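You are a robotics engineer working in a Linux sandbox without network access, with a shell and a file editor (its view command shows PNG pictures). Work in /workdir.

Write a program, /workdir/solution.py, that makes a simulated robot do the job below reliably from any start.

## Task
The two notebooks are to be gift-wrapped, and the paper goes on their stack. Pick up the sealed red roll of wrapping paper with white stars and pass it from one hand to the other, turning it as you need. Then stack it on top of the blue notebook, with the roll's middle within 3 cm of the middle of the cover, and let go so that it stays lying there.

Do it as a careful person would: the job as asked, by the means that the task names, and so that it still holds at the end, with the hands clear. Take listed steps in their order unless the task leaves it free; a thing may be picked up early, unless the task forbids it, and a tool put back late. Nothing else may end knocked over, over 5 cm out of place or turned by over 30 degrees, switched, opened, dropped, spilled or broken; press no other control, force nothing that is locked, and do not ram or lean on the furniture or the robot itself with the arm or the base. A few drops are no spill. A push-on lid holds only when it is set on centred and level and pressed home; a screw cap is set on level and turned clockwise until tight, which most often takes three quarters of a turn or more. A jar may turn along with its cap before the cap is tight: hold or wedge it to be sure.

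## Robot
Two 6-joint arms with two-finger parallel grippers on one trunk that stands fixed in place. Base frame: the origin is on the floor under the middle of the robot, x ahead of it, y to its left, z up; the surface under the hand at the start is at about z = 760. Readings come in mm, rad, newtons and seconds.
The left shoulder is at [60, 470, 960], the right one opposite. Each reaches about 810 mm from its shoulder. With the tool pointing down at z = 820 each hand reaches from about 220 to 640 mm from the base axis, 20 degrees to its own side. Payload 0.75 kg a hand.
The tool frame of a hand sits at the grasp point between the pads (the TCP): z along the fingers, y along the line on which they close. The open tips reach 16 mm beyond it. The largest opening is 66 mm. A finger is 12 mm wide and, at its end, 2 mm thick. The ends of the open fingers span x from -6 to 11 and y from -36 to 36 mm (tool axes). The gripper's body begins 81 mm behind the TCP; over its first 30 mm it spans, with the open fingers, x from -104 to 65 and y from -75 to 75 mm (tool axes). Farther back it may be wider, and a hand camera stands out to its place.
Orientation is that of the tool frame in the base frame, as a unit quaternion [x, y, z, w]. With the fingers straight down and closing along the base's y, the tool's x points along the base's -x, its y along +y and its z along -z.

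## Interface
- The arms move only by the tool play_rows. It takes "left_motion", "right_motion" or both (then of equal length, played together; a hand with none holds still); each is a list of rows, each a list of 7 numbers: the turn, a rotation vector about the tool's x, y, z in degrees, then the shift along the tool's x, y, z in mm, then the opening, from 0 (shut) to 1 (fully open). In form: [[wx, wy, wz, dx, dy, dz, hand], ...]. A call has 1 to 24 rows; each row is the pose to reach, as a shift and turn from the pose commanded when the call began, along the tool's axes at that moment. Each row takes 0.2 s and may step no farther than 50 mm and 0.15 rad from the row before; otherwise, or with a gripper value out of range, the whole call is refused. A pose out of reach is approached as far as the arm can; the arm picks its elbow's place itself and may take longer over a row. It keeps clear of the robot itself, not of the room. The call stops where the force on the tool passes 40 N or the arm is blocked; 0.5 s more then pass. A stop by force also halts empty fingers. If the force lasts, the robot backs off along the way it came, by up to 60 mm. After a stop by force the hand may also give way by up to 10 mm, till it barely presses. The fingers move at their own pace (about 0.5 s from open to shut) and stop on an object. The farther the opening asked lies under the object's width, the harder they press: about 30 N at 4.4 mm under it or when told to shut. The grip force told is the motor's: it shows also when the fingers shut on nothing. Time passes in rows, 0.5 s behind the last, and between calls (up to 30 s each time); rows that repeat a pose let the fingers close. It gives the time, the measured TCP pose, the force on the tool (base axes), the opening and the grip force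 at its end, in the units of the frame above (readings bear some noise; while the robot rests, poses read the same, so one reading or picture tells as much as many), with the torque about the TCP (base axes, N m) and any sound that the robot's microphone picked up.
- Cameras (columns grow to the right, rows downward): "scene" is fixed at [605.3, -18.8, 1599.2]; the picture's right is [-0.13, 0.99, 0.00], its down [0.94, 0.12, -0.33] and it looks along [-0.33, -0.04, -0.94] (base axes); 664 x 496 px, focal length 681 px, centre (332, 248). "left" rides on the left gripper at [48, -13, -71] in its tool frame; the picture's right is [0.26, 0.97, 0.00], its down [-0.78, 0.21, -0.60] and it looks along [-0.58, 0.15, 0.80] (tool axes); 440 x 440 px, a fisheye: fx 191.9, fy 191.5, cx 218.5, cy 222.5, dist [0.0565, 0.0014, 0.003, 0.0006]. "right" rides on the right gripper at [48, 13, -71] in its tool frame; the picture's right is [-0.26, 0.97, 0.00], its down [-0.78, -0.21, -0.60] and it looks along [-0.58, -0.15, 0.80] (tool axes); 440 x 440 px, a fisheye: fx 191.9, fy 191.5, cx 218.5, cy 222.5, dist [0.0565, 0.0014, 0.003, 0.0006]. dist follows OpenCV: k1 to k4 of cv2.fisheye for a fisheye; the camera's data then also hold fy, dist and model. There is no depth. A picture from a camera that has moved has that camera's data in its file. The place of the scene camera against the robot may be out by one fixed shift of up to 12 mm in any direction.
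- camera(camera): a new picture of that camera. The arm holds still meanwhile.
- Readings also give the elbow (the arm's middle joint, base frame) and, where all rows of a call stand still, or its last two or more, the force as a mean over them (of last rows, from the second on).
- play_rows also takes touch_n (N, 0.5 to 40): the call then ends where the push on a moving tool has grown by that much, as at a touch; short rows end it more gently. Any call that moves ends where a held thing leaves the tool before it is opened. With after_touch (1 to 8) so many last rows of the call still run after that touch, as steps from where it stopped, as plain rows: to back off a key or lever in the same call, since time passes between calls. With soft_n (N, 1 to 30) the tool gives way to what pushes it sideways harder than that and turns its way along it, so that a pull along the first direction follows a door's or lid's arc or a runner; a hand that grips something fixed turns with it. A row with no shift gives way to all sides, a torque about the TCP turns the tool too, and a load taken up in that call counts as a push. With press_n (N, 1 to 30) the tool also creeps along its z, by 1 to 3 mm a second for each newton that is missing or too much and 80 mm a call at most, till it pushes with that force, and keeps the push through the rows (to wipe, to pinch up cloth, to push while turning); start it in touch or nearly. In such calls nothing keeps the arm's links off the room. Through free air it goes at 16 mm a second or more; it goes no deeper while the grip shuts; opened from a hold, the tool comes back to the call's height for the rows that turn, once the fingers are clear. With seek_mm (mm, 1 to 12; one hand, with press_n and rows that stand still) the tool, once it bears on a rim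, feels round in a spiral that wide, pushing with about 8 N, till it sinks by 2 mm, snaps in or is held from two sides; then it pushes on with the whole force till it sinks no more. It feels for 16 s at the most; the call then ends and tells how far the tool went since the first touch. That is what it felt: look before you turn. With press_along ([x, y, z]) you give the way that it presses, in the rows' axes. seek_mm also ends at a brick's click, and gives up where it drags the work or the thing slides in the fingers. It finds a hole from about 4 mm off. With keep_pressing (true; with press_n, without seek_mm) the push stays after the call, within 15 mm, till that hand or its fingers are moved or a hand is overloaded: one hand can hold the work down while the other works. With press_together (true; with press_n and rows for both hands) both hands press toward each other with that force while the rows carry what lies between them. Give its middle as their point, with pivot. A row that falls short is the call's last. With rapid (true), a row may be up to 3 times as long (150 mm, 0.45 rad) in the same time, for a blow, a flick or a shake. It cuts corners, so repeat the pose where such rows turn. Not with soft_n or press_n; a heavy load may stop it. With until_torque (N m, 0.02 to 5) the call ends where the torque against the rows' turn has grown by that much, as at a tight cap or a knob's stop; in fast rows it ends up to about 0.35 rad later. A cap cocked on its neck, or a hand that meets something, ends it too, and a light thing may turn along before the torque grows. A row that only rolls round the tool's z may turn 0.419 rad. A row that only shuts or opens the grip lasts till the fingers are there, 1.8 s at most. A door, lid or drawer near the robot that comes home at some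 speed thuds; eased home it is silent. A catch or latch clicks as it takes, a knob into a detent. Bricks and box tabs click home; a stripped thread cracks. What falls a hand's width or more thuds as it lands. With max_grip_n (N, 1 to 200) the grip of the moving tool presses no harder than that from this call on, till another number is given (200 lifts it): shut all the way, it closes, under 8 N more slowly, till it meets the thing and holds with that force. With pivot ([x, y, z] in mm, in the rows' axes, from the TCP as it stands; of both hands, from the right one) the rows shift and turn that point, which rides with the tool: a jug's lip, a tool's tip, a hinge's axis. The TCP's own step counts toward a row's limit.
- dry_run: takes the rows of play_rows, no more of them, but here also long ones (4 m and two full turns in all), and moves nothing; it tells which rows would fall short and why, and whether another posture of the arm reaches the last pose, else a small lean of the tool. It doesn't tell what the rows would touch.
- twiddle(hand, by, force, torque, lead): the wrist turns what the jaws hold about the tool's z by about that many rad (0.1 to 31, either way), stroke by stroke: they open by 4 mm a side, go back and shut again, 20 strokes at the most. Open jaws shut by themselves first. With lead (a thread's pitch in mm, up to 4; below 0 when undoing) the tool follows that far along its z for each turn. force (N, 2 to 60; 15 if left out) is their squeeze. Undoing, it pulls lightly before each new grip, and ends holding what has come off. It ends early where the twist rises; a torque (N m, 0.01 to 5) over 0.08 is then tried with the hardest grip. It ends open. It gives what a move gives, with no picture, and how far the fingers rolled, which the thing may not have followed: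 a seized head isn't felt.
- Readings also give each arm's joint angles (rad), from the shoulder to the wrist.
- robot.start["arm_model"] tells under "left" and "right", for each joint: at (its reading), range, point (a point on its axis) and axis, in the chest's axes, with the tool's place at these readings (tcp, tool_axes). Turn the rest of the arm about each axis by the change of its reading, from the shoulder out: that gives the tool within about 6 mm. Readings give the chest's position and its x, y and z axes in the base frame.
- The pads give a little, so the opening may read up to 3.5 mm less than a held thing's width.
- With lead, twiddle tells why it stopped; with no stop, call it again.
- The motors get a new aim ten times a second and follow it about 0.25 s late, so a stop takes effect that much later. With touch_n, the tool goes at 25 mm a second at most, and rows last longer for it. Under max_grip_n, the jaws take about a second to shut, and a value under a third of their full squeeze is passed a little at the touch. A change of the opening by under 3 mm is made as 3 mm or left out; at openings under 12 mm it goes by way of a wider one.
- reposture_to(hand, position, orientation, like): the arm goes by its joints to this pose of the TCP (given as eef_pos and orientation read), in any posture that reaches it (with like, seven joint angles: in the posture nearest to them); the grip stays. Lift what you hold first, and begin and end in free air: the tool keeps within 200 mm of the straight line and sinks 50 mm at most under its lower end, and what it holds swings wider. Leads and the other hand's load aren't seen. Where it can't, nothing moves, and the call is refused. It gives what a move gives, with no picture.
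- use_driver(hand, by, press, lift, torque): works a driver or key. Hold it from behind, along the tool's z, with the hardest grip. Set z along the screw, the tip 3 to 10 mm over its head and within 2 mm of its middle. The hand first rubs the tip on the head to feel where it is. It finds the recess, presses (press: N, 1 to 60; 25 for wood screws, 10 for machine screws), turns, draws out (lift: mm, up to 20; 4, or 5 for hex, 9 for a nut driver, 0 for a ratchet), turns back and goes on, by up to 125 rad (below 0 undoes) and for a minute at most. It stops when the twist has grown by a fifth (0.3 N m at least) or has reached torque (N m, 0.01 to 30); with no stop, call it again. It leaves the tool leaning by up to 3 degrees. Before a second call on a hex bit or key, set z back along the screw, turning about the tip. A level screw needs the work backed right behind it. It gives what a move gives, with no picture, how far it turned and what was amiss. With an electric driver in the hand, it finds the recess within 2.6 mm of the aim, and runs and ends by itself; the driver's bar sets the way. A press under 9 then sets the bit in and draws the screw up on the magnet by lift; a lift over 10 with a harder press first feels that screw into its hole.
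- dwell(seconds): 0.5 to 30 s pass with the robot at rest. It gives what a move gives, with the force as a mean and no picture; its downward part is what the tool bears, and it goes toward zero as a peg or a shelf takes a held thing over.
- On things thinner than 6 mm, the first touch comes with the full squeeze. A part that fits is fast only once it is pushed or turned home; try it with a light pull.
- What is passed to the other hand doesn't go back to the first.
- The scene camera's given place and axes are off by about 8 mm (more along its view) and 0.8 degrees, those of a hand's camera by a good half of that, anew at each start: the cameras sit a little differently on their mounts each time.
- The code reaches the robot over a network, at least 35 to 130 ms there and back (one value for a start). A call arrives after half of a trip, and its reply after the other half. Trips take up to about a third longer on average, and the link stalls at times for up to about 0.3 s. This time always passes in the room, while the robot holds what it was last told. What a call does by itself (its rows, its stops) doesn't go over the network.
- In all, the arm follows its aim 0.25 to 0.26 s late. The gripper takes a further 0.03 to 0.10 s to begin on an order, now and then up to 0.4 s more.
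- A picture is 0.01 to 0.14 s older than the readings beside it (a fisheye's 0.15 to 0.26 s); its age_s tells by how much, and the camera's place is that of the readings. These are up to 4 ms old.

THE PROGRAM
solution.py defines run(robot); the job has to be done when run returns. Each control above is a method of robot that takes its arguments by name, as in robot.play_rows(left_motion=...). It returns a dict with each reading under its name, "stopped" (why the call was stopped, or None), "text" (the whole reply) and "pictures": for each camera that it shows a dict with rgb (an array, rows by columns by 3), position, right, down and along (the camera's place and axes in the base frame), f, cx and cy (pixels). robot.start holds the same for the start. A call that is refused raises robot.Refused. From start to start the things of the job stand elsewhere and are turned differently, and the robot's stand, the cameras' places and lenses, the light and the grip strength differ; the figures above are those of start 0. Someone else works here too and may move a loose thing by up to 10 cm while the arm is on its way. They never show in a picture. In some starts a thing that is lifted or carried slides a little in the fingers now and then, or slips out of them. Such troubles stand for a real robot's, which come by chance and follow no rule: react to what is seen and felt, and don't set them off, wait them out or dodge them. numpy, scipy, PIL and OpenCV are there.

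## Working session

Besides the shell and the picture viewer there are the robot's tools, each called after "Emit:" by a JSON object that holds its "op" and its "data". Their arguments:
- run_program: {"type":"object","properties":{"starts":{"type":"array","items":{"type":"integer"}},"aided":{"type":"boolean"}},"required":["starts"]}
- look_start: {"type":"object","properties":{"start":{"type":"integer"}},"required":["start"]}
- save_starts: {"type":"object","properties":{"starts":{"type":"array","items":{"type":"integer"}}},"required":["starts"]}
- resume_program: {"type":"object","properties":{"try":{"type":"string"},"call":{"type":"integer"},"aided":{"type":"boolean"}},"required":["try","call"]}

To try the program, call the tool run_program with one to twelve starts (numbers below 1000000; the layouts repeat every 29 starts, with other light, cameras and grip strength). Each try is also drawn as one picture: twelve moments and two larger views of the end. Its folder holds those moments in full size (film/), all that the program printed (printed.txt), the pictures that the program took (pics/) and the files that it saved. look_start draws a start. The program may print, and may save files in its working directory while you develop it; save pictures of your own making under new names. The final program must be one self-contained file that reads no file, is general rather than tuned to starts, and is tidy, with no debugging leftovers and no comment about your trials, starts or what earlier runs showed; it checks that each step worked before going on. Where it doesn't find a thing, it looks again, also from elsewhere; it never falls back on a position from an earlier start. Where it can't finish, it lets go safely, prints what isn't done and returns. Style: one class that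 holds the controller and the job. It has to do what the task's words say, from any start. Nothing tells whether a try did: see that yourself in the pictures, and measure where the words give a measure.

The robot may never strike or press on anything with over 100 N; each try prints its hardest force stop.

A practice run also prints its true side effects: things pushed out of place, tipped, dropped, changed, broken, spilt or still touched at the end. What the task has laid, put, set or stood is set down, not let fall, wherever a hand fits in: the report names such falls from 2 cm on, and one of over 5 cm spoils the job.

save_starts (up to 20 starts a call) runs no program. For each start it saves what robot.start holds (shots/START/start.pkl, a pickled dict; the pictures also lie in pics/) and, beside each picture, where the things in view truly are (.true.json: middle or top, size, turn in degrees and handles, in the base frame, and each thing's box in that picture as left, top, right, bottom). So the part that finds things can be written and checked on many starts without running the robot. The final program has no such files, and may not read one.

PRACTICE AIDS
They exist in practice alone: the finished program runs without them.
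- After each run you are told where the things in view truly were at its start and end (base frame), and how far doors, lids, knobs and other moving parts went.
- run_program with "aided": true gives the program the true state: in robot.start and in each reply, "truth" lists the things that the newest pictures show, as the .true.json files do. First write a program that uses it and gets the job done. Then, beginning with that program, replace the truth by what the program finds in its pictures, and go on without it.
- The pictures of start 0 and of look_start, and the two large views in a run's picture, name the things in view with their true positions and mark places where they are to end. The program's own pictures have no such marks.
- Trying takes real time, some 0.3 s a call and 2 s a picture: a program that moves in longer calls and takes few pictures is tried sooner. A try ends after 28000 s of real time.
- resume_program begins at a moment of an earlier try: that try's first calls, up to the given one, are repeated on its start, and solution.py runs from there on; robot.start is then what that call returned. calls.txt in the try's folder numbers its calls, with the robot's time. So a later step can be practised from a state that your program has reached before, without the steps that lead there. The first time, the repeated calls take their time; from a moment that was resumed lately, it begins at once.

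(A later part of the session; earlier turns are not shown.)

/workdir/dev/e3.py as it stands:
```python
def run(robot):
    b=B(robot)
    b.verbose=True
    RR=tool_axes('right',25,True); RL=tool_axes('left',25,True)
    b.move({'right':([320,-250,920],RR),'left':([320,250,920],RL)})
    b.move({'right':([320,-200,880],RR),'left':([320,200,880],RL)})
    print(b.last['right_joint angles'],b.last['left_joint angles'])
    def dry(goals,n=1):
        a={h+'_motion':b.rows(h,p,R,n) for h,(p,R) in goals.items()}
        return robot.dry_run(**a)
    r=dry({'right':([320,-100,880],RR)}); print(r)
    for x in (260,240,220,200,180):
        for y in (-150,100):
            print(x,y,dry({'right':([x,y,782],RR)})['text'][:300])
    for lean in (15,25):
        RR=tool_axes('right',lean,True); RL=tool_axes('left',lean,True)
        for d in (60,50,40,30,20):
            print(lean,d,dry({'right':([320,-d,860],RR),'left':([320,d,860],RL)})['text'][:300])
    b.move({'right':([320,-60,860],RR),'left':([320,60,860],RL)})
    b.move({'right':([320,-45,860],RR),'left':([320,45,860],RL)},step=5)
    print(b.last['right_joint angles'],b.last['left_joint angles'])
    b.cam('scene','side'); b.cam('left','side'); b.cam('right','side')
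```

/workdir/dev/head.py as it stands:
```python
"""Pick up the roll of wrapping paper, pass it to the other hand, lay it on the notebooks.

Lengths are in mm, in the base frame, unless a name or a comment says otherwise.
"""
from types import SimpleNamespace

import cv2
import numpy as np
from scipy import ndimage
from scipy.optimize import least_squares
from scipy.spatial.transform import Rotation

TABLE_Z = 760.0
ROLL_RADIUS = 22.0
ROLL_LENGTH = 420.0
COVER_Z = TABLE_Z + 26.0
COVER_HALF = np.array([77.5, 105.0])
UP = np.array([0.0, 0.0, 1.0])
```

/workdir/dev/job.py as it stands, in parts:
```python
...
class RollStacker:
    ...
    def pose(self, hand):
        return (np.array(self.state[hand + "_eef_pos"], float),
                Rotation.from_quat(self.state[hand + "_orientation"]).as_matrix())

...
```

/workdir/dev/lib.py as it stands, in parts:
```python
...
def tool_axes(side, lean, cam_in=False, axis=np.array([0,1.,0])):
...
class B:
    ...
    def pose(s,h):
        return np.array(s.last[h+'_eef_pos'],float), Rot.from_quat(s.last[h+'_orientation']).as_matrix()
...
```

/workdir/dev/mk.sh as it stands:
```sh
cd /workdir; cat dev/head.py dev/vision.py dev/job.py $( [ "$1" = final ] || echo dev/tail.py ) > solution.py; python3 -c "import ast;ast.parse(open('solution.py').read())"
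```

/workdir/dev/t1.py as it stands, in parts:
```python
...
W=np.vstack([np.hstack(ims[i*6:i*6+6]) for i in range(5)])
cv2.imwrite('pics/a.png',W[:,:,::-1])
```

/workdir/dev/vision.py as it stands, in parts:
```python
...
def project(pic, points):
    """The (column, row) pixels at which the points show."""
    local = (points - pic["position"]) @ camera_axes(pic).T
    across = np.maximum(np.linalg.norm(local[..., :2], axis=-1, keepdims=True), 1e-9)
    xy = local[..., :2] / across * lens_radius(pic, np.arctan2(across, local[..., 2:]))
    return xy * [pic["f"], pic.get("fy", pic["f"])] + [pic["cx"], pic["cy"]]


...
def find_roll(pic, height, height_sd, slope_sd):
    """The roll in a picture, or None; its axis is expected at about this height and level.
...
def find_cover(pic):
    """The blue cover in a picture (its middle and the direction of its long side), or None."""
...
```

```bash
cd /workdir; cut -c1-190 runs/006_start0/dev.txt
```

```text
3.5       play left 14 [ 67.  187.2  26.4] [] -> [310.4 366.7 960.2] F [13.3 -1.7  3.1] w 66.1 0.0  
3.5       play right 14 [  59.8 -172.7    7.5] [] -> [ 309.9 -366.7  959.3] F [12.5  0.6  0.3] w 66.1 0.1  
3.5 survey roll [ 317.  -142.8  782.4] [0.2 0. ] 1 cover [479.8 -21.1 786. ] TRUE [ 301. -141.  782.] y-90.0 t0 [760. 804.] [[461.0, -20.0, 779.0], [461.0, -20.0, 766.0]]
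3.5 grip left {'offset': 38.0, 'lean': 25.0, 'tip': 0}
7.3       play left 14 [350.8 -10.7 252. ] [] -> [322.6 -52.8 882.1] F [-11.5  19.8  -0.8] w 66.1 0.0  
7.3   take left 110.0 err [   0.9  -22.2 -117.1    1. ] roll [ 301.3 -137.9  773.2] [0.6 0.9] 1 TRUE [ 301. -141.  782.] y-90.0 t0 [760. 804.]
9.1       play left 5 [-1.4 23.2 61.8] [] -> [300.1 -78.3 825.5] F [-9.4 19.   3.9] w 66.1 0.1  
9.1   take left 55.0 err [ -0.2   1.6 -55.4   0.6] roll [ 302.5 -139.   773.3] [0.7 1. ] 1 TRUE [ 301. -141.  782.] y-90.0 t0 [760. 804.]
12.3       play left 11 [ 0.5 -1.7 55.4] ['touch_n'] -> [302.2 -99.8 775.5] F [-10.6  20.8   4.7] w 66.1 0.0  
12.3   take left 0.0 err [-1.2  0.8 -0.3  0.3] roll [ 303.4 -139.   773.9] [0.6 1.1] 0 TRUE [ 301. -141.  782.] y-90.0 t0 [760. 804.]
14.7       play left 5 [0. 0. 0.] [] -> [ 302.5 -101.5  774.6] F [-5.5 13.3  3.3] w 35.3 28.1  
14.7   held left off -37.5 foot [-5.3  2.2 11.4] lean 24.8 w 35.3 roll [ 300.8 -138.8  761.3] [0.8 1.1] TRUE [ 301. -142.  782.] y-90.0 t1 [760. 804.]
16.9       play left 7 [ 22.6   0.1 -51.3] [] -> [299.9 -95.8 801. ] F [ 2.1 -3.3 -9.1] w 35.3 28.4  
18.5       play left 5 [ 16.3  -2.  -25.5] [] -> [ 302.2 -101.2  831.7] F [ -1.5   3.  -10.8] w 35.3 28.5  
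18.5   held left off -37.1 foot [-5.3  2.2 12.3] lean 23.1 w 35.3 roll [ 300.6 -138.4  818.6] [ 0.9 -0.5] TRUE [ 300. -141.  840.] y-90.0 t2 [813. 867.]
21.4       play left 11 [-124.2  -32.3  -59.1] [] -> [331.8  31.  844. ] F [ 11.5 -16.6  -5.8] w 35.3 28.5  
22.4       play left 2 [-8.5 -0.4  4.9] [] -> [332.   36.6 839.8] F [ 10.  -14.6  -3.5] w 35.3 28.3  
22.4   held left off -37.1 foot [-5.3  2.1 12.3] lean 23.3 w 35.3 roll [329.9  -0.3 825.9] [-0.1  0.7] TRUE [331.  -3. 846.] y-91.0 t1 [823. 869.]
25.2       play right 10 [239.1  23.5 151.5] [] -> [335.4 -87.2 929.2] F [ -8.7 -11.3  -0.9] w 66.1 0.1  
25.2   take right 110.0 err [  31.5    4.1 -106.9    1.4] roll [332.8 -30.5 819. ] [-1.5  1. ] 1 TRUE [331.  -2. 846.] y-91.0 t1 [823. 870.]
26.6       play right 3 [-31.4  -4.8  -2.9] [] -> [ 329.7 -116.3  905.6] F [11.2 12.1 -2.8] w 66.1 0.0  
27.6       play right 2 [  4.9   0.7 -11.7] [] -> [ 331.2 -116.4  917.8] F [ 9.2 11.9 -3.1] w 66.1 0.0  
27.6   take right 110.0 err [  -6.3   -1.1 -108.9    0.3] roll [335.  -25.1 822.4] [-1.7  1. ] 1 TRUE [331.  -2. 846.] y-91.0 t1 [823. 870.]
29.1       play right 4 [ 6.1  1.  53.9] [] -> [331.2 -89.4 884.8] F [-8.4 -9.3  2.2] w 66.1 0.1  
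30.1       play right 2 [-3.7  1.7 12.3] [] -> [333.8 -86.1 872.7] F [-9.6 -9.   1.5] w 66.1 0.1  
30.1   take right 55.0 err [  3.3  -1.2 -45.4   0.5] roll [336.8 -31.2 830.2] [-1.9  1.1] 0 TRUE [331.  -1. 846.] y-91.0 t1 [823. 870.]
32.9       play right 9 [-3.4  1.1 45.4] ['touch_n'] -> [335.1 -70.4 829.4] F [-8.4 -9.6  3.7] w 66.1 0.0  
32.9   take right 0.0 err [-4.8 -2.1  7.3  0.3] roll [338.7 -31.4 837.8] [-2.1  1. ] 0 TRUE [331.  -1. 847.] y-91.0 t1 [823. 870.]
34.3       play right 3 [ 4.8  2.1 -7.3] ['touch_n'] -> [336.2 -69.  832.3] F [-2.5 -3.7 -1.2] w 66.1 0.1  
34.3   take right 0.0 err [-2.4 -0.9  5.5  0.7] roll [338.6 -31.4 838. ] [-2.2  1.1] 0 TRUE [331.  -1. 847.] y-91.0 t1 [823. 871.]
35.7       play right 3 [ 2.3  0.8 -5.5] ['touch_n'] -> [336.8 -69.5 832.5] F [ 0.   1.7 -4.1] w 66.1 0.1  
35.7   take right 0.0 err [-2.8 -0.1  5.3  0.8] roll [338.3 -31.4 838.3] [-2.1  1.2] 0 TRUE [331.  -1. 847.] y-91.0 t1 [823. 871.]
37.0       play right 3 [ 2.7  0.1 -5.4] ['touch_n'] -> [337.1 -68.8 835.6] F [ 9.1 11.8 -7.2] w 66.1 0.0  
37.0   take right 0.0 err [-0.5  0.1  2.1  0.5] roll [338.3 -31.3 837.5] [-2.   1.2] 0 TRUE [331.  -1. 847.] y-91.0 t1 [823. 871.]
39.0       play right 5 [0. 0. 0.] [] -> [336.8 -69.4 835.9] F [ 8.  10.  -2.1] w 32.7 30.0  
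39.0   held right off 38.1 foot [-0.7  1.1  1.5] lean 24.3 w 32.7 roll [338.9 -31.3 835.2] [-1.5  1.5] TRUE [332.  -1. 847.] y-90.0 t1 [822. 872.]
41.4       play left 5 [0. 0. 0.] [] -> [332.6  38.2 840.9] F [-4.6  5.2 -0.5] w 66.1 0.1  
42.8       play left 4 [  0.   0. -12.] [] -> [332.7  40.1 848.7] F [  8.1 -12.   -5.3] w 66.1 0.1  
44.4       play left 5 [ -1.3   0.1 -17.1] [] -> [332.1  48.8 863.7] F [ 6.5 -9.1 -6.7] w 66.1 0.1  
45.8       play left 4 [  1.   -0.4 -19.9] [] -> [333.   55.  883.5] F [ 10.  -14.1  -4.8] w 66.1 0.0  
47.2       play left 4 [ -0.3   0.2 -64.2] [] -> [330.8  83.  939.8] F [-0.9 -0.7 -8.7] w 66.1 0.1  
49.6       play left 9 [-256.5   20.5 -126. ] [] -> [311.9 366.1 967.6] F [14.2 -2.  -0.5] w 66.1 0.1  
49.6   held right off 38.1 foot [ 0.3  1.5 -0.5] lean 24.7 w 33.4 roll [338.9 -31.8 838.5] [-1.2  1. ] TRUE [331.  -2. 848.] y-90.0 t2 [825. 872.]
50.8       play right 2 [ 0.6  0.  -1.3] [] -> [336.6 -70.  837.4] F [ 5.5  6.2 -0.9] w 33.4 30.2  
50.8   held right off 38.1 foot [ 0.3  1.5 -0.6] lean 24.7 w 33.4 roll [339.  -31.9 838.7] [-1.3  1. ] TRUE [331.  -2. 848.] y-90.0 t2 [825. 872.]
50.8   scene cover [479.9 -21.1 786. ] shift [-2.1 -0.  -0.1] TRUE [331.  -2. 848.] y-90.0 t2 [825. 872.]
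54.1       play right 11 [ 13.6 139.3   8.1] [] -> [475.7 -57.2 851.7] F [-17.1 -12.6   0.2] w 33.4 30.3  
55.2       play right 3 [-8.9  0.6 12.7] [] -> [477.2 -59.6 836.1] F [-17.5 -12.6   1. ] w 33.4 29.8  
55.2   held right off 38.1 foot [ 0.2  1.5 -0.4] lean 25.0 w 33.4 roll [478.6 -21.5 837.3] [0.1 1.2] TRUE [472.   9. 845.] y-89.0 t1 [821. 869.]
55.2   scene cover [479.6 -21.3 786. ] shift [ -6.3 -33.1  -0.1] TRUE [472.   9. 845.] y-89.0 t1 [821. 869.]
57.0       play right 4 [-29.5  -5.  -14.9] [] -> [469.  -95.1 815.4] F [19.3 14.3 -8. ] w 33.4 29.8  
58.2       play right 3 [ 11.3   1.8 -18.1] [] -> [471.6 -92.8 836.1] F [18.1 12.1 -6.6] w 33.4 30.2  
58.2   held right off 38.1 foot [ 0.2  1.6 -0.5] lean 25.2 w 33.4 roll [473.2 -54.7 837.5] [-0.   1.4] TRUE [467. -25. 845.] y-89.0 t1 [822. 868.]
58.2   scene cover [479.5 -21.4 786. ] shift [ -6.7 -31.3  -0.1] TRUE [467. -25. 845.] y-89.0 t1 [822. 868.]
59.8       play right 3 [-6.1 -0.1 16.7] [] -> [476.2 -88.7 838.1] F [ 1.6 -0.7  1.5] w 33.4 29.9  
61.0       play right 3 [-11.   -5.2  16.3] [] -> [473.4 -89.1 824.7] F [3.4 0.6 4.9] w 33.4 29.8  
62.1       play right 2 [-4.4 -2.   4.8] [] -> [469.6 -90.9 815. ] F [-10.8  -7.2   2.2] w 33.4 30.4  
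64.3       play right 8 [0. 0. 0.] ['press_n', 'press_along'] -> [470.5 -89.6 804.6] F [-3.6 -3.4  9.5] w 33.4 30.4  
66.5       play right 8 [0. 0. 0.] ['press_n', 'press_along'] -> [470.6 -89.5 804.6] F [-4.3 -2.9  7.9] w 33.4 30.0  
68.5       play right 5 [0. 0. 0.] [] -> [472.5 -90.  805. ] F [ 1.2 -1.3  7.5] w 65.7 0.1  
69.9       play right 4 [  0.   0. -12.] [] -> [470.4 -92.2 804.7] F [14.9 11.3 -0.7] w 65.7 0.2  
71.7       play right 6 [  2.1   1.9 -24.3] [] -> [ 468.8 -105.5  812.7] F [14.5 10.7 -7.3] w 66.1 0.1  
73.5       play right 6 [  9.5   2.9 -31.4] [] -> [ 472.1 -111.3  846.3] F [14.6 10.2 -6.5] w 66.1 0.1  
74.9       play right 4 [ -0.3   0.4 -63.5] [] -> [ 473.7 -140.5  903.5] F [15.2  9.4 -4.1] w 66.1 0.0  
77.4       play left 9 [-4.1 -0.9  4.9] [] -> [308.7 368.2 964.2] F [-4.1  2.1  1.9] w 66.1 0.1  
77.4       play right 9 [-176.7 -161.2 -157.1] [] -> [ 309.3 -367.   967.6] F [13.3  2.9 -1. ] w 66.1 0.1  
77.4 survey roll [472.1 -24.9 808.2] [-0.2 -0. ] 2 cover [474.3 -23.  786. ] TRUE [457. -24. 808.] y-90.0 t0 [786. 830.] [[454.0, -22.0, 779.0], [461.0, -20.0, 766.0]]
```

View /workdir/runs/006_start0/film.png

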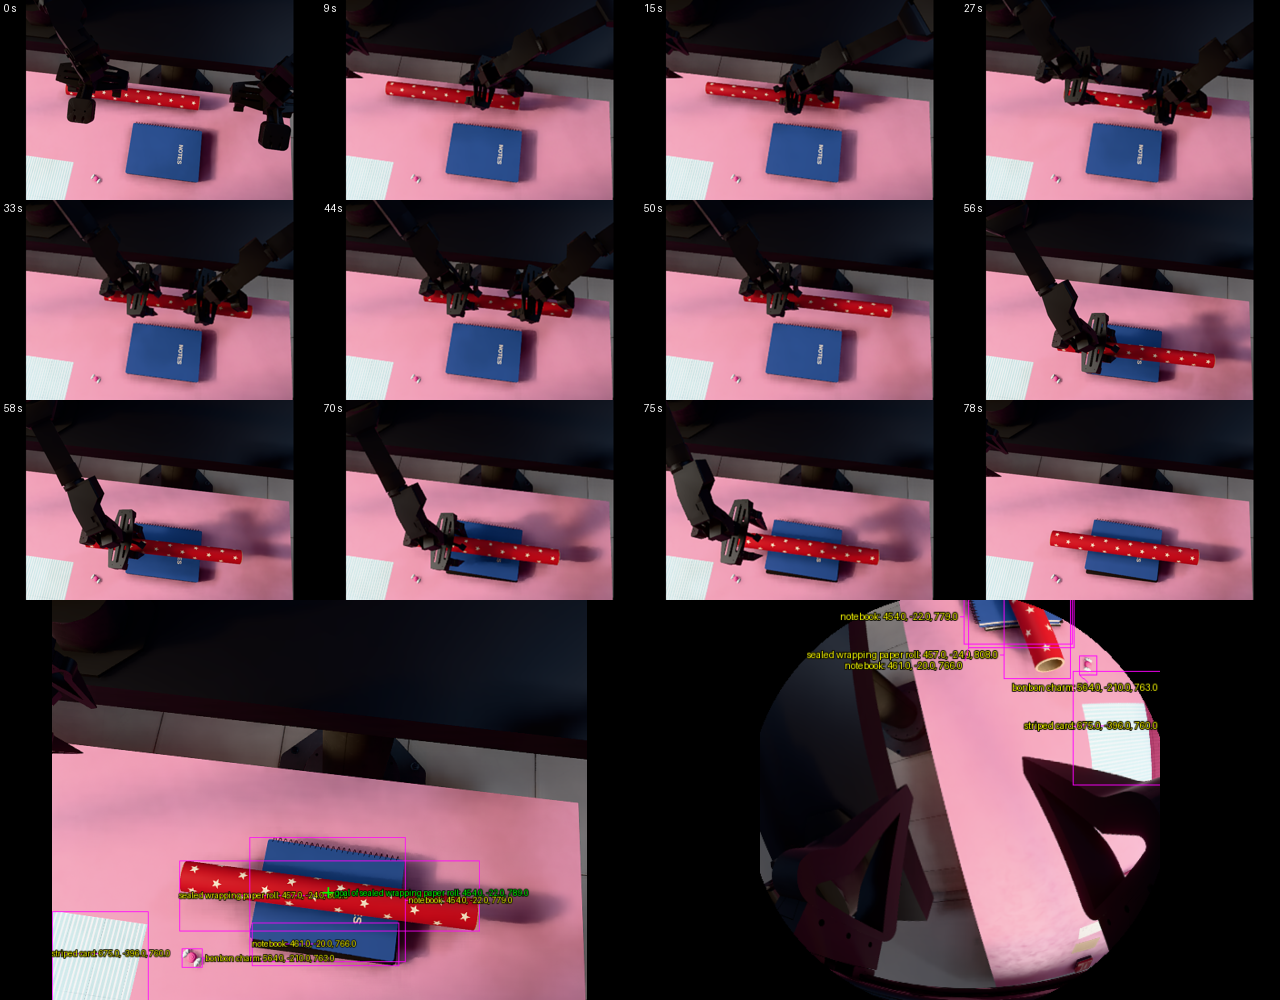

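```bash
cd /workdir; cat > dev/ov.py <<'EOF'
exec(open('dev/head.py').read()+open('dev/vision.py').read())
import pickle,sys
np.set_printoptions(precision=1,suppress=True,linewidth=160)
def overlay(e,label=''):
    p=e['pic']; im=p['rgb'].copy()
    h=782
    for t in e['truth']:
        if 'roll' in t['name']: h=t['centre'][2]
    if not e['truth'] and e['cam']!='scene': h=max(782,min(835,e['state'][e['cam']+'_eef_pos'][2]))
    r=find_roll(p,h,*((1,0.01) if e['cam']=='scene' else (60,.5)))
    if r:
        eye=np.array(p['position']); t=eye-r.middle; t-=(t@r.axis)*r.axis; D=np.linalg.norm(t); t/=D; s=np.cross(r.axis,t)
        a=np.arccos(min(1,22/D))
        P=[r.middle+u*r.axis+22*(np.cos(a)*t+k*np.sin(a)*s) for k in(1,-1) for u in np.arange(-210,211,4)]
        P+=[r.middle+u*r.axis+22*(np.cos(b)*t+np.sin(b)*s) for u in(-210,210) for b in np.linspace(-a,a,15)]
        for q in project(p,np.array(P)):
            if np.all(np.abs(q)<2000): cv2.circle(im,tuple(int(round(v)) for v in q),0,(0,255,0),-1)
        label+=' ends%d'%r.ends
    if e['cam']=='scene':
        c=find_cover(p)
        if c:
            s=np.cross(c.axis,UP)
            Q=project(p,np.array([c.middle+i*77.5*s+j*105*c.axis for i,j in((1,1),(1,-1),(-1,-1),(-1,1))]))
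            cv2.polylines(im,[np.round(Q).astype(np.int32)],True,(255,255,0),1)
    cv2.putText(im,label,(2,14),0,0.5,(255,255,0),1)
    return im
if __name__=='__main__':
    L=pickle.load(open(sys.argv[1]+'/log.pkl','rb'))
    idx=[int(a) for a in sys.argv[2:]]
    if not idx:
        for i,e in enumerate(L): print(i,e['cam'],e['state']['clock'],e['fn'])
    else:
        ims=[overlay(L[i],str(i)) for i in idx]
        H=max(i.shape[0] for i in ims); W=max(i.shape[1] for i in ims)
        ims=[np.pad(i,((0,H-i.shape[0]),(0,W-i.shape[1]),(0,0))) for i in ims]
        n=min(3,len(ims))
        while len(ims)%n: ims.append(ims[0]*0)
        cv2.imwrite('pics/a.png',np.vstack([np.hstack(ims[k:k+n]) for k in range(0,len(ims),n)])[:,:,::-1])
EOF
python3 dev/ov.py runs/006_start0 3 4 6 7 9 14
```

```text
(no output)
```

View /workdir/pics/a.png

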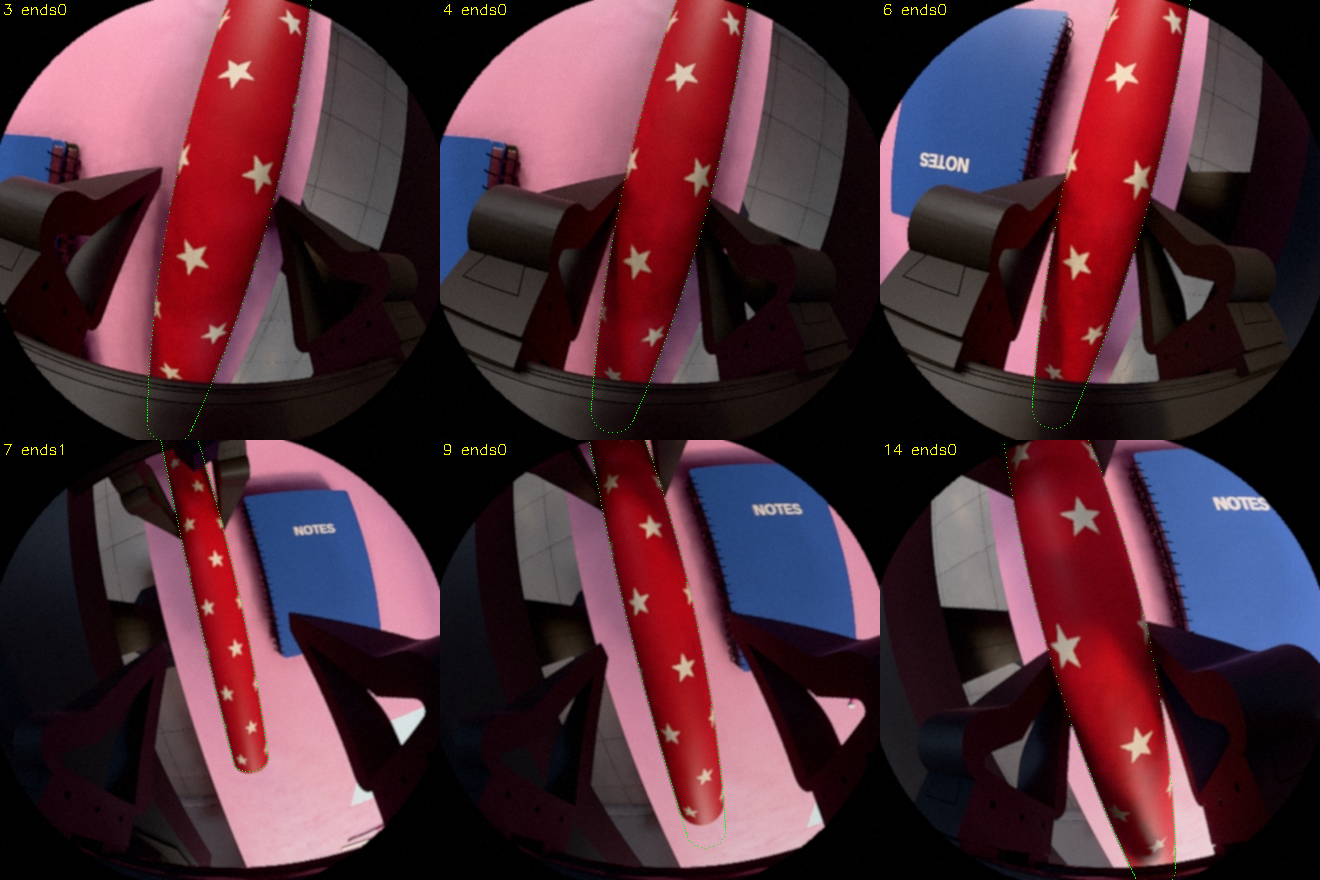

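```bash
cd /workdir; cat > dev/e4.py <<'EOF'
def run(robot):
    b=B(robot)
    cmd={h:b.pose(h) for h in('left','right')}
    rng=np.random.default_rng(1)
    D=[]
    def go(goals,step=20):
        a={}; n=1
        for h,(p,R) in goals.items():
            n=max(n,int(np.ceil(np.linalg.norm(p-cmd[h][0])/step)),int(np.ceil(Rot.from_matrix(cmd[h][1].T@R).magnitude()/0.1)))
        n=min(n,23)
        for h,(p,R) in goals.items():
            p0,R0=cmd[h]; d=R0.T@(p-p0); w=Rot.from_matrix(R0.T@R).as_rotvec()
            r=[[*map(float,np.degrees(w)*k/n),*map(float,d*k/n),1.0] for k in range(1,n+1)]
            a[h+'_motion']=r+[r[-1]]; cmd[h]=(p,R)
        b.last=robot.play_rows(**a)
        D.append((dict(cmd),{k:v for k,v in b.last.items() if k not in('pictures',)}))
    for base in ([300,140,900],[470,140,900]):
        for k in range(22):
            if k%2==0: o=rng.uniform(-30,30,3); w=rng.normal(0,0.05,3)
            else: o=o+rng.uniform(-8,8,3)
            go({h:(np.array(base)*[1,s,1]+o*[1,s,1],Rot.from_rotvec(w).as_matrix()@tool_axes(h,25,True)) for h,s in(('left',1),('right',-1))})
    pickle.dump((robot.start['arm_model'],D),open('log.pkl','wb'))
EOF
cat dev/lib.py dev/e4.py > solution.py
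```

```text
(no output)
```

Emit:
{"op": "run_program", "data": {"starts": [0,1,2], "aided": true}}

```text
start 0: the program ran to its end; ended at 55 s after 44 calls; force stops 0; side effects: none; picture: runs/007_start0/film.png
truly, at the start (base frame, mm): sealed wrapping paper roll middle [301.0, -141.0, 782.0], turned -90.0 degrees; notebook middle [461.0, -20.0, 779.0], turned 0.0 degrees; notebook middle [461.0, -20.0, 766.0], turned 0.0 degrees; bonbon charm middle [564.0, -210.0, 763.0], turned -117.0 degrees; striped card middle [675.0, -396.0, 760.0], its own corners [[525.0, -286.0, 760.0], [523.0, -500.0, 760.0], [820.0, -504.0, 760.0], [822.0, -289.0, 760.0]], 100% lying open; punch ram middle [760.0, 270.0, 793.0], slid to -0.0 (shut 0.0, open 10.0); punch lever middle [774.0, 270.0, 809.0], turned to -0.0 degrees (shut 0.0, open 12.0)
truly, at the end (base frame, mm): sealed wrapping paper roll middle [301.0, -141.0, 782.0], turned -90.0 degrees; notebook middle [461.0, -20.0, 779.0], turned 0.0 degrees; bonbon charm middle [564.0, -210.0, 763.0], turned -117.0 degrees; notebook middle [461.0, -20.0, 766.0], turned 0.0 degrees; punch ram middle [760.0, 270.0, 793.0], slid to -0.0 (shut 0.0, open 10.0); paper strip middle [770.0, 200.0, 760.0], its own corners [[698.0, 236.0, 760.0], [693.0, 177.0, 760.0], [842.0, 163.0, 760.0], [847.0, 223.0, 760.0]], 100% lying open; punch lever middle [774.0, 270.0, 809.0], turned to -0.0 degrees (shut 0.0, open 12.0); striped card middle [675.0, -396.0, 760.0], its own corners [[525.0, -286.0, 760.0], [523.0, -500.0, 760.0], [820.0, -504.0, 760.0], [822.0, -289.0, 760.0]], 100% lying open; circle punch middle [781.0, 270.0, 782.0], turned -90.0 degrees; ruler middle [714.0, -405.0, 761.0], turned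 -91.0 degrees; graphite pencil middle [757.0, -363.0, 764.0], turned 106.0 degrees; navy pencil middle [828.0, -144.0, 763.0], turned -151.0 degrees; coloured pencil middle [839.0, -147.0, 763.0], turned -151.0 degrees; coloured pencil middle [846.0, -152.0, 763.0], turned -151.0 degrees; coloured pencil middle [854.0, -156.0, 763.0], turned -151.0 degrees; magenta pencil middle [860.0, -161.0, 763.0], turned -151.0 degrees
truly, parts that move: punch ram slides from 0 (shut) to 10 (open) mm: -0 at the start, -0 to -0 on the way, -0 at the end; punch lever turns from 0 (shut) to 12 (open) degrees: -0 at the start, -0 to -0 on the way, -0 at the end

start 1: the program ran to its end; ended at 53 s after 44 calls; force stops 0; side effects: none; picture: runs/007_start1/film.png
truly, at the start (base frame, mm): sealed wrapping paper roll middle [249.0, 47.0, 782.0], turned -90.0 degrees; notebook middle [450.0, 114.0, 779.0], turned 0.0 degrees; notebook middle [450.0, 114.0, 766.0], turned 0.0 degrees; punch ram middle [710.0, 220.0, 793.0], slid to -0.0 (shut 0.0, open 10.0); punch lever middle [724.0, 220.0, 809.0], turned to -0.0 degrees (shut 0.0, open 12.0); circle punch middle [731.0, 220.0, 782.0], turned -90.0 degrees; bonbon charm middle [554.0, -75.0, 763.0], turned -117.0 degrees; paper strip middle [720.0, 150.0, 760.0], its own corners [[648.0, 186.0, 760.0], [643.0, 127.0, 760.0], [792.0, 113.0, 760.0], [797.0, 173.0, 760.0]], 100% lying open
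truly, at the end (base frame, mm): sealed wrapping paper roll middle [249.0, 47.0, 782.0], turned -90.0 degrees; notebook middle [450.0, 114.0, 779.0], turned 0.0 degrees; notebook middle [450.0, 114.0, 766.0], turned 0.0 degrees; bonbon charm middle [554.0, -75.0, 763.0], turned -117.0 degrees; punch ram middle [710.0, 220.0, 793.0], slid to -0.0 (shut 0.0, open 10.0); punch lever middle [724.0, 220.0, 809.0], turned to -0.0 degrees (shut 0.0, open 12.0); paper strip middle [720.0, 150.0, 760.0], its own corners [[648.0, 186.0, 760.0], [643.0, 127.0, 760.0], [792.0, 113.0, 760.0], [797.0, 173.0, 760.0]], 100% lying open; circle punch middle [731.0, 220.0, 782.0], turned -90.0 degrees; navy pencil middle [778.0, -194.0, 763.0], turned -151.0 degrees; coloured pencil middle [789.0, -197.0, 763.0], turned -151.0 degrees; striped card middle [625.0, -446.0, 760.0], its own corners [[475.0, -336.0, 760.0], [473.0, -550.0, 760.0], [770.0, -554.0, 760.0], [772.0, -339.0, 760.0]], 100% lying open; coloured pencil middle [796.0, -202.0, 763.0], turned -151.0 degrees; coloured pencil middle [804.0, -206.0, 763.0], turned -151.0 degrees; graphite pencil middle [707.0, -413.0, 764.0], turned 106.0 degrees; ruler middle [664.0, -455.0, 761.0], turned -91.0 degrees
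truly, parts that move: punch ram slides from 0 (shut) to 10 (open) mm: -0 at the start, -0 to -0 on the way, -0 at the end; punch lever turns from 0 (shut) to 12 (open) degrees: -0 at the start, -0 to -0 on the way, -0 at the end

start 2: the program ran to its end; ended at 54 s after 44 calls; force stops 0; side effects: none; picture: runs/007_start2/film.png
truly, at the start (base frame, mm): sealed wrapping paper roll middle [328.0, 40.0, 782.0], turned -90.0 degrees; notebook middle [500.0, 148.0, 779.0], turned 0.0 degrees; notebook middle [500.0, 148.0, 766.0], turned 0.0 degrees; bonbon charm middle [604.0, -42.0, 763.0], turned -117.0 degrees
truly, at the end (base frame, mm): sealed wrapping paper roll middle [328.0, 40.0, 782.0], turned -90.0 degrees; notebook middle [500.0, 148.0, 779.0], turned 0.0 degrees; notebook middle [500.0, 148.0, 766.0], turned 0.0 degrees; bonbon charm middle [604.0, -42.0, 763.0], turned -117.0 degrees; punch ram middle [760.0, 270.0, 793.0], slid to -0.0 (shut 0.0, open 10.0); paper strip middle [770.0, 200.0, 760.0], its own corners [[698.0, 236.0, 760.0], [693.0, 177.0, 760.0], [842.0, 163.0, 760.0], [847.0, 223.0, 760.0]], 100% lying open; punch lever middle [774.0, 270.0, 809.0], turned to -0.0 degrees (shut 0.0, open 12.0); striped card middle [675.0, -396.0, 760.0], its own corners [[525.0, -286.0, 760.0], [523.0, -500.0, 760.0], [820.0, -504.0, 760.0], [822.0, -289.0, 760.0]], 100% lying open; circle punch middle [781.0, 270.0, 782.0], turned -90.0 degrees; ruler middle [714.0, -405.0, 761.0], turned -91.0 degrees; graphite pencil middle [757.0, -363.0, 764.0], turned 106.0 degrees; navy pencil middle [828.0, -144.0, 763.0], turned -151.0 degrees; coloured pencil middle [839.0, -147.0, 763.0], turned -151.0 degrees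; coloured pencil middle [846.0, -152.0, 763.0], turned -151.0 degrees; coloured pencil middle [854.0, -156.0, 763.0], turned -151.0 degrees; magenta pencil middle [860.0, -161.0, 763.0], turned -151.0 degrees
truly, parts that move: punch ram slides from 0 (shut) to 10 (open) mm: -0 at the start, -0 to -0 on the way, -0 at the end; punch lever turns from 0 (shut) to 12 (open) degrees: -0 at the start, -0 to -0 on the way, -0 at the end
```

```bash
cd /workdir; cat > dev/t3.py <<'EOF'
import pickle,numpy as np
from scipy.spatial.transform import Rotation as Rot
np.set_printoptions(precision=1,suppress=True,linewidth=160)
J6=[0,1,3,4,5,6]
def fk(m,q):
    R=np.eye(3); t=np.zeros(3); A=[];P=[]
    for j in J6:
        a=np.array(m['axis'][j]); a/=np.linalg.norm(a); p=np.array(m['point'][j])
        A.append(R@a); P.append(R@p+t)
        r=Rot.from_rotvec(a*(q[j]-m['at'][j])).as_matrix()
        t=t+R@(p-r@p); R=R@r
    p=R@np.array(m['tcp'])+t
    return p+[0,0,960], R@np.array(m['tool_axes']).T, np.array([np.r_[a,np.cross(a,p-c)] for a,c in zip(A,P)]).T
import matplotlib; matplotlib.use('Agg'); import matplotlib.pyplot as plt
fig,ax=plt.subplots(2,6,figsize=(16,5.5))
for s in (0,1,2):
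    M,D=pickle.load(open(f'runs/007_start{s}/log.pkl','rb'))
    for i,h in enumerate(('left','right')):
        L=[];Q=[];E=[]
        for cmd,st in D:
            q=np.array(st[h+'_joint angles']); p,R,J=fk(M[h],q)
            pm=np.array(st[h+'_eef_pos']); Rm=Rot.from_quat(st[h+'_orientation']).as_matrix()
            E.append(np.r_[np.degrees(Rot.from_matrix(R@Rm.T).as_rotvec()),p-pm])
            L.append(np.linalg.solve(J,np.r_[Rot.from_matrix(cmd[h][1]@Rm.T).as_rotvec(),cmd[h][0]-pm])); Q.append(q[J6])
        L=np.array(L)*1000; dQ=np.diff(Q,axis=0)*1000; L=L[1:]
        up=np.array([np.median(L[dQ[:,j]>15,j]) for j in range(6)]); dn=np.array([np.median(L[dQ[:,j]<-15,j]) for j in range(6)])
        print(s,h,'half',(up-dn)/2,'mid',(up+dn)/2,'fk err',np.abs(E).max(0))
        for j in range(6): ax[i,j].plot(np.clip(dQ[:,j],-80,80),L[:,j],'.')
plt.tight_layout(); plt.savefig('pics/a.png',dpi=80)
EOF
python3 dev/t3.py
```

```text
Traceback (most recent call last):
  File "/workdir/dev/t3.py", line 14, in <module>
    import matplotlib; matplotlib.use('Agg'); import matplotlib.pyplot as plt
    ^^^^^^^^^^^^^^^^^
ModuleNotFoundError: No module named 'matplotlib'
```

View /workdir/pics/a.png

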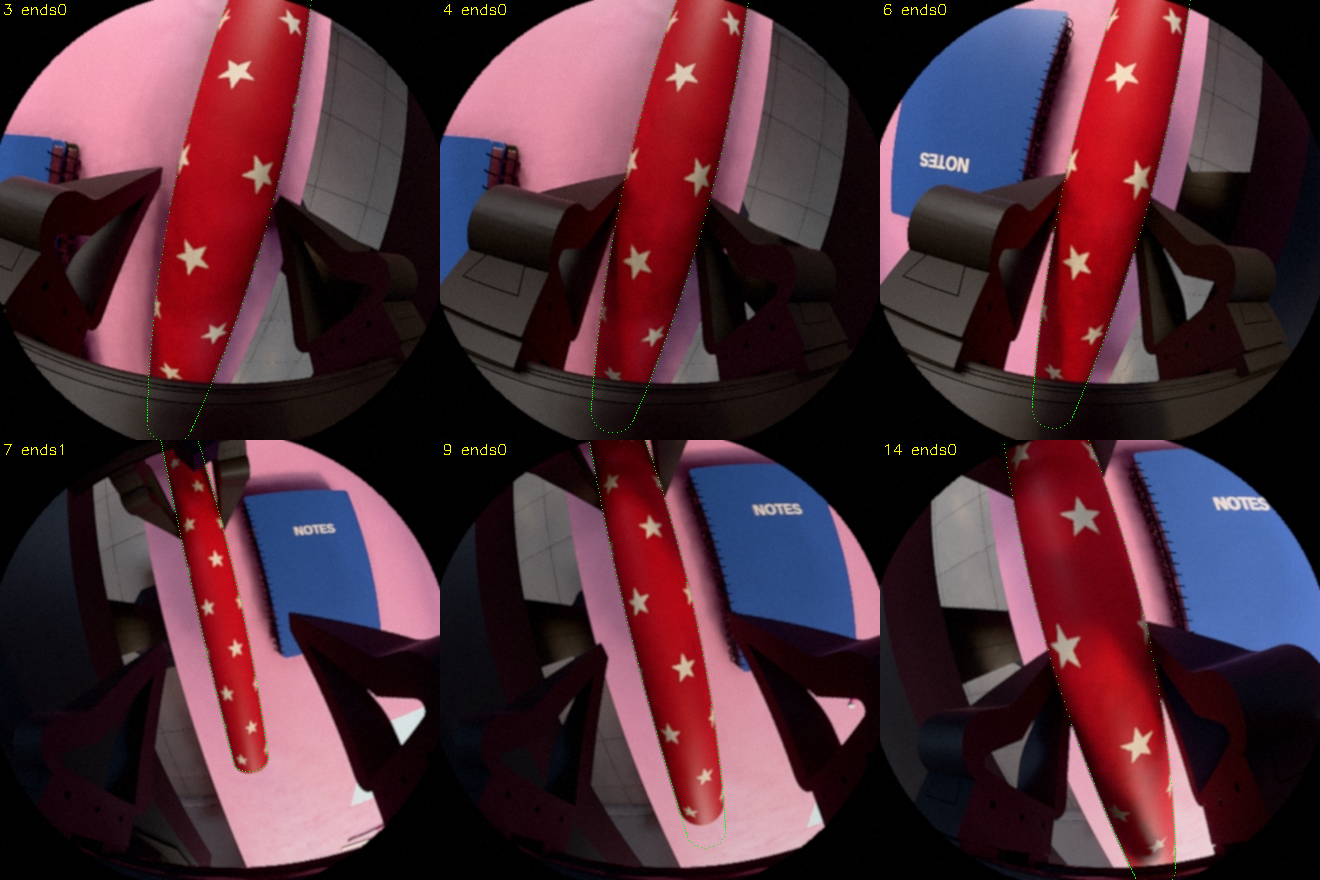

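```bash
cd /workdir; python3 - <<'EOF'
s=open('dev/t3.py').read()
s=s.replace("import matplotlib; matplotlib.use('Agg'); import matplotlib.pyplot as plt\nfig,ax=plt.subplots(2,6,figsize=(16,5.5))","import cv2; im=np.full((400,1200,3),255,np.uint8)")
s=s.replace("        for j in range(6): ax[i,j].plot(np.clip(dQ[:,j],-80,80),L[:,j],'.')","""        for j in range(6):
            cv2.line(im,(j*200+10,i*200+100),(j*200+190,i*200+100),(200,200,200)); cv2.line(im,(j*200+100,i*200+10),(j*200+100,i*200+190),(200,200,200))
            for a,b in zip(np.clip(dQ[:,j],-80,80),L[:,j]): cv2.circle(im,(int(j*200+100+a),int(i*200+100-4*b)),2,[(255,0,0),(0,160,0),(0,0,255)][s],-1)""")
s=s.replace("plt.tight_layout(); plt.savefig('pics/a.png',dpi=80)","cv2.imwrite('pics/b.png',im)")
open('dev/t3.py','w').write(s)
EOF
python3 dev/t3.py
```

```text
0 left half [ 2.1 20.4 10.6  1.   4.9  1.8] mid [-0.1 -6.1 -2.2  1.1 -0.6 -1.2] fk err [0.1 0.1 0.2 0.7 0.6 0.7]
0 right half [ 2.5 21.6  7.6  0.6  4.4  2. ] mid [-0.3 -8.   0.9  0.8 -3.6 -3.6] fk err [0.1 0.2 0.1 0.7 0.7 0.7]
1 left half [ 2.1 20.4  8.3  0.6  3.5  1.9] mid [-0.7 -9.9  1.   7.  -0.  -4.8] fk err [0.1 0.2 0.2 0.7 0.6 1.1]
1 right half [ 2.3 21.   6.   0.7  5.2  1.5] mid [  2.7  -5.8  -1.3 -11.4  -4.3   7.2] fk err [0.2 0.1 0.1 0.6 0.8 0.7]
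2 left half [ 2.8 16.9  9.4  1.9  5.4  0.4] mid [-1.4 -9.2  1.2  5.9 -3.8 -4.7] fk err [0.1 0.1 0.2 0.6 0.7 0.5]
2 right half [ 1.8 19.9  8.5  2.6  4.4  2.4] mid [ 1.3 -3.8 -4.2 -9.   0.1  5.7] fk err [0.1 0.1 0.1 0.8 0.8 0.9]
```

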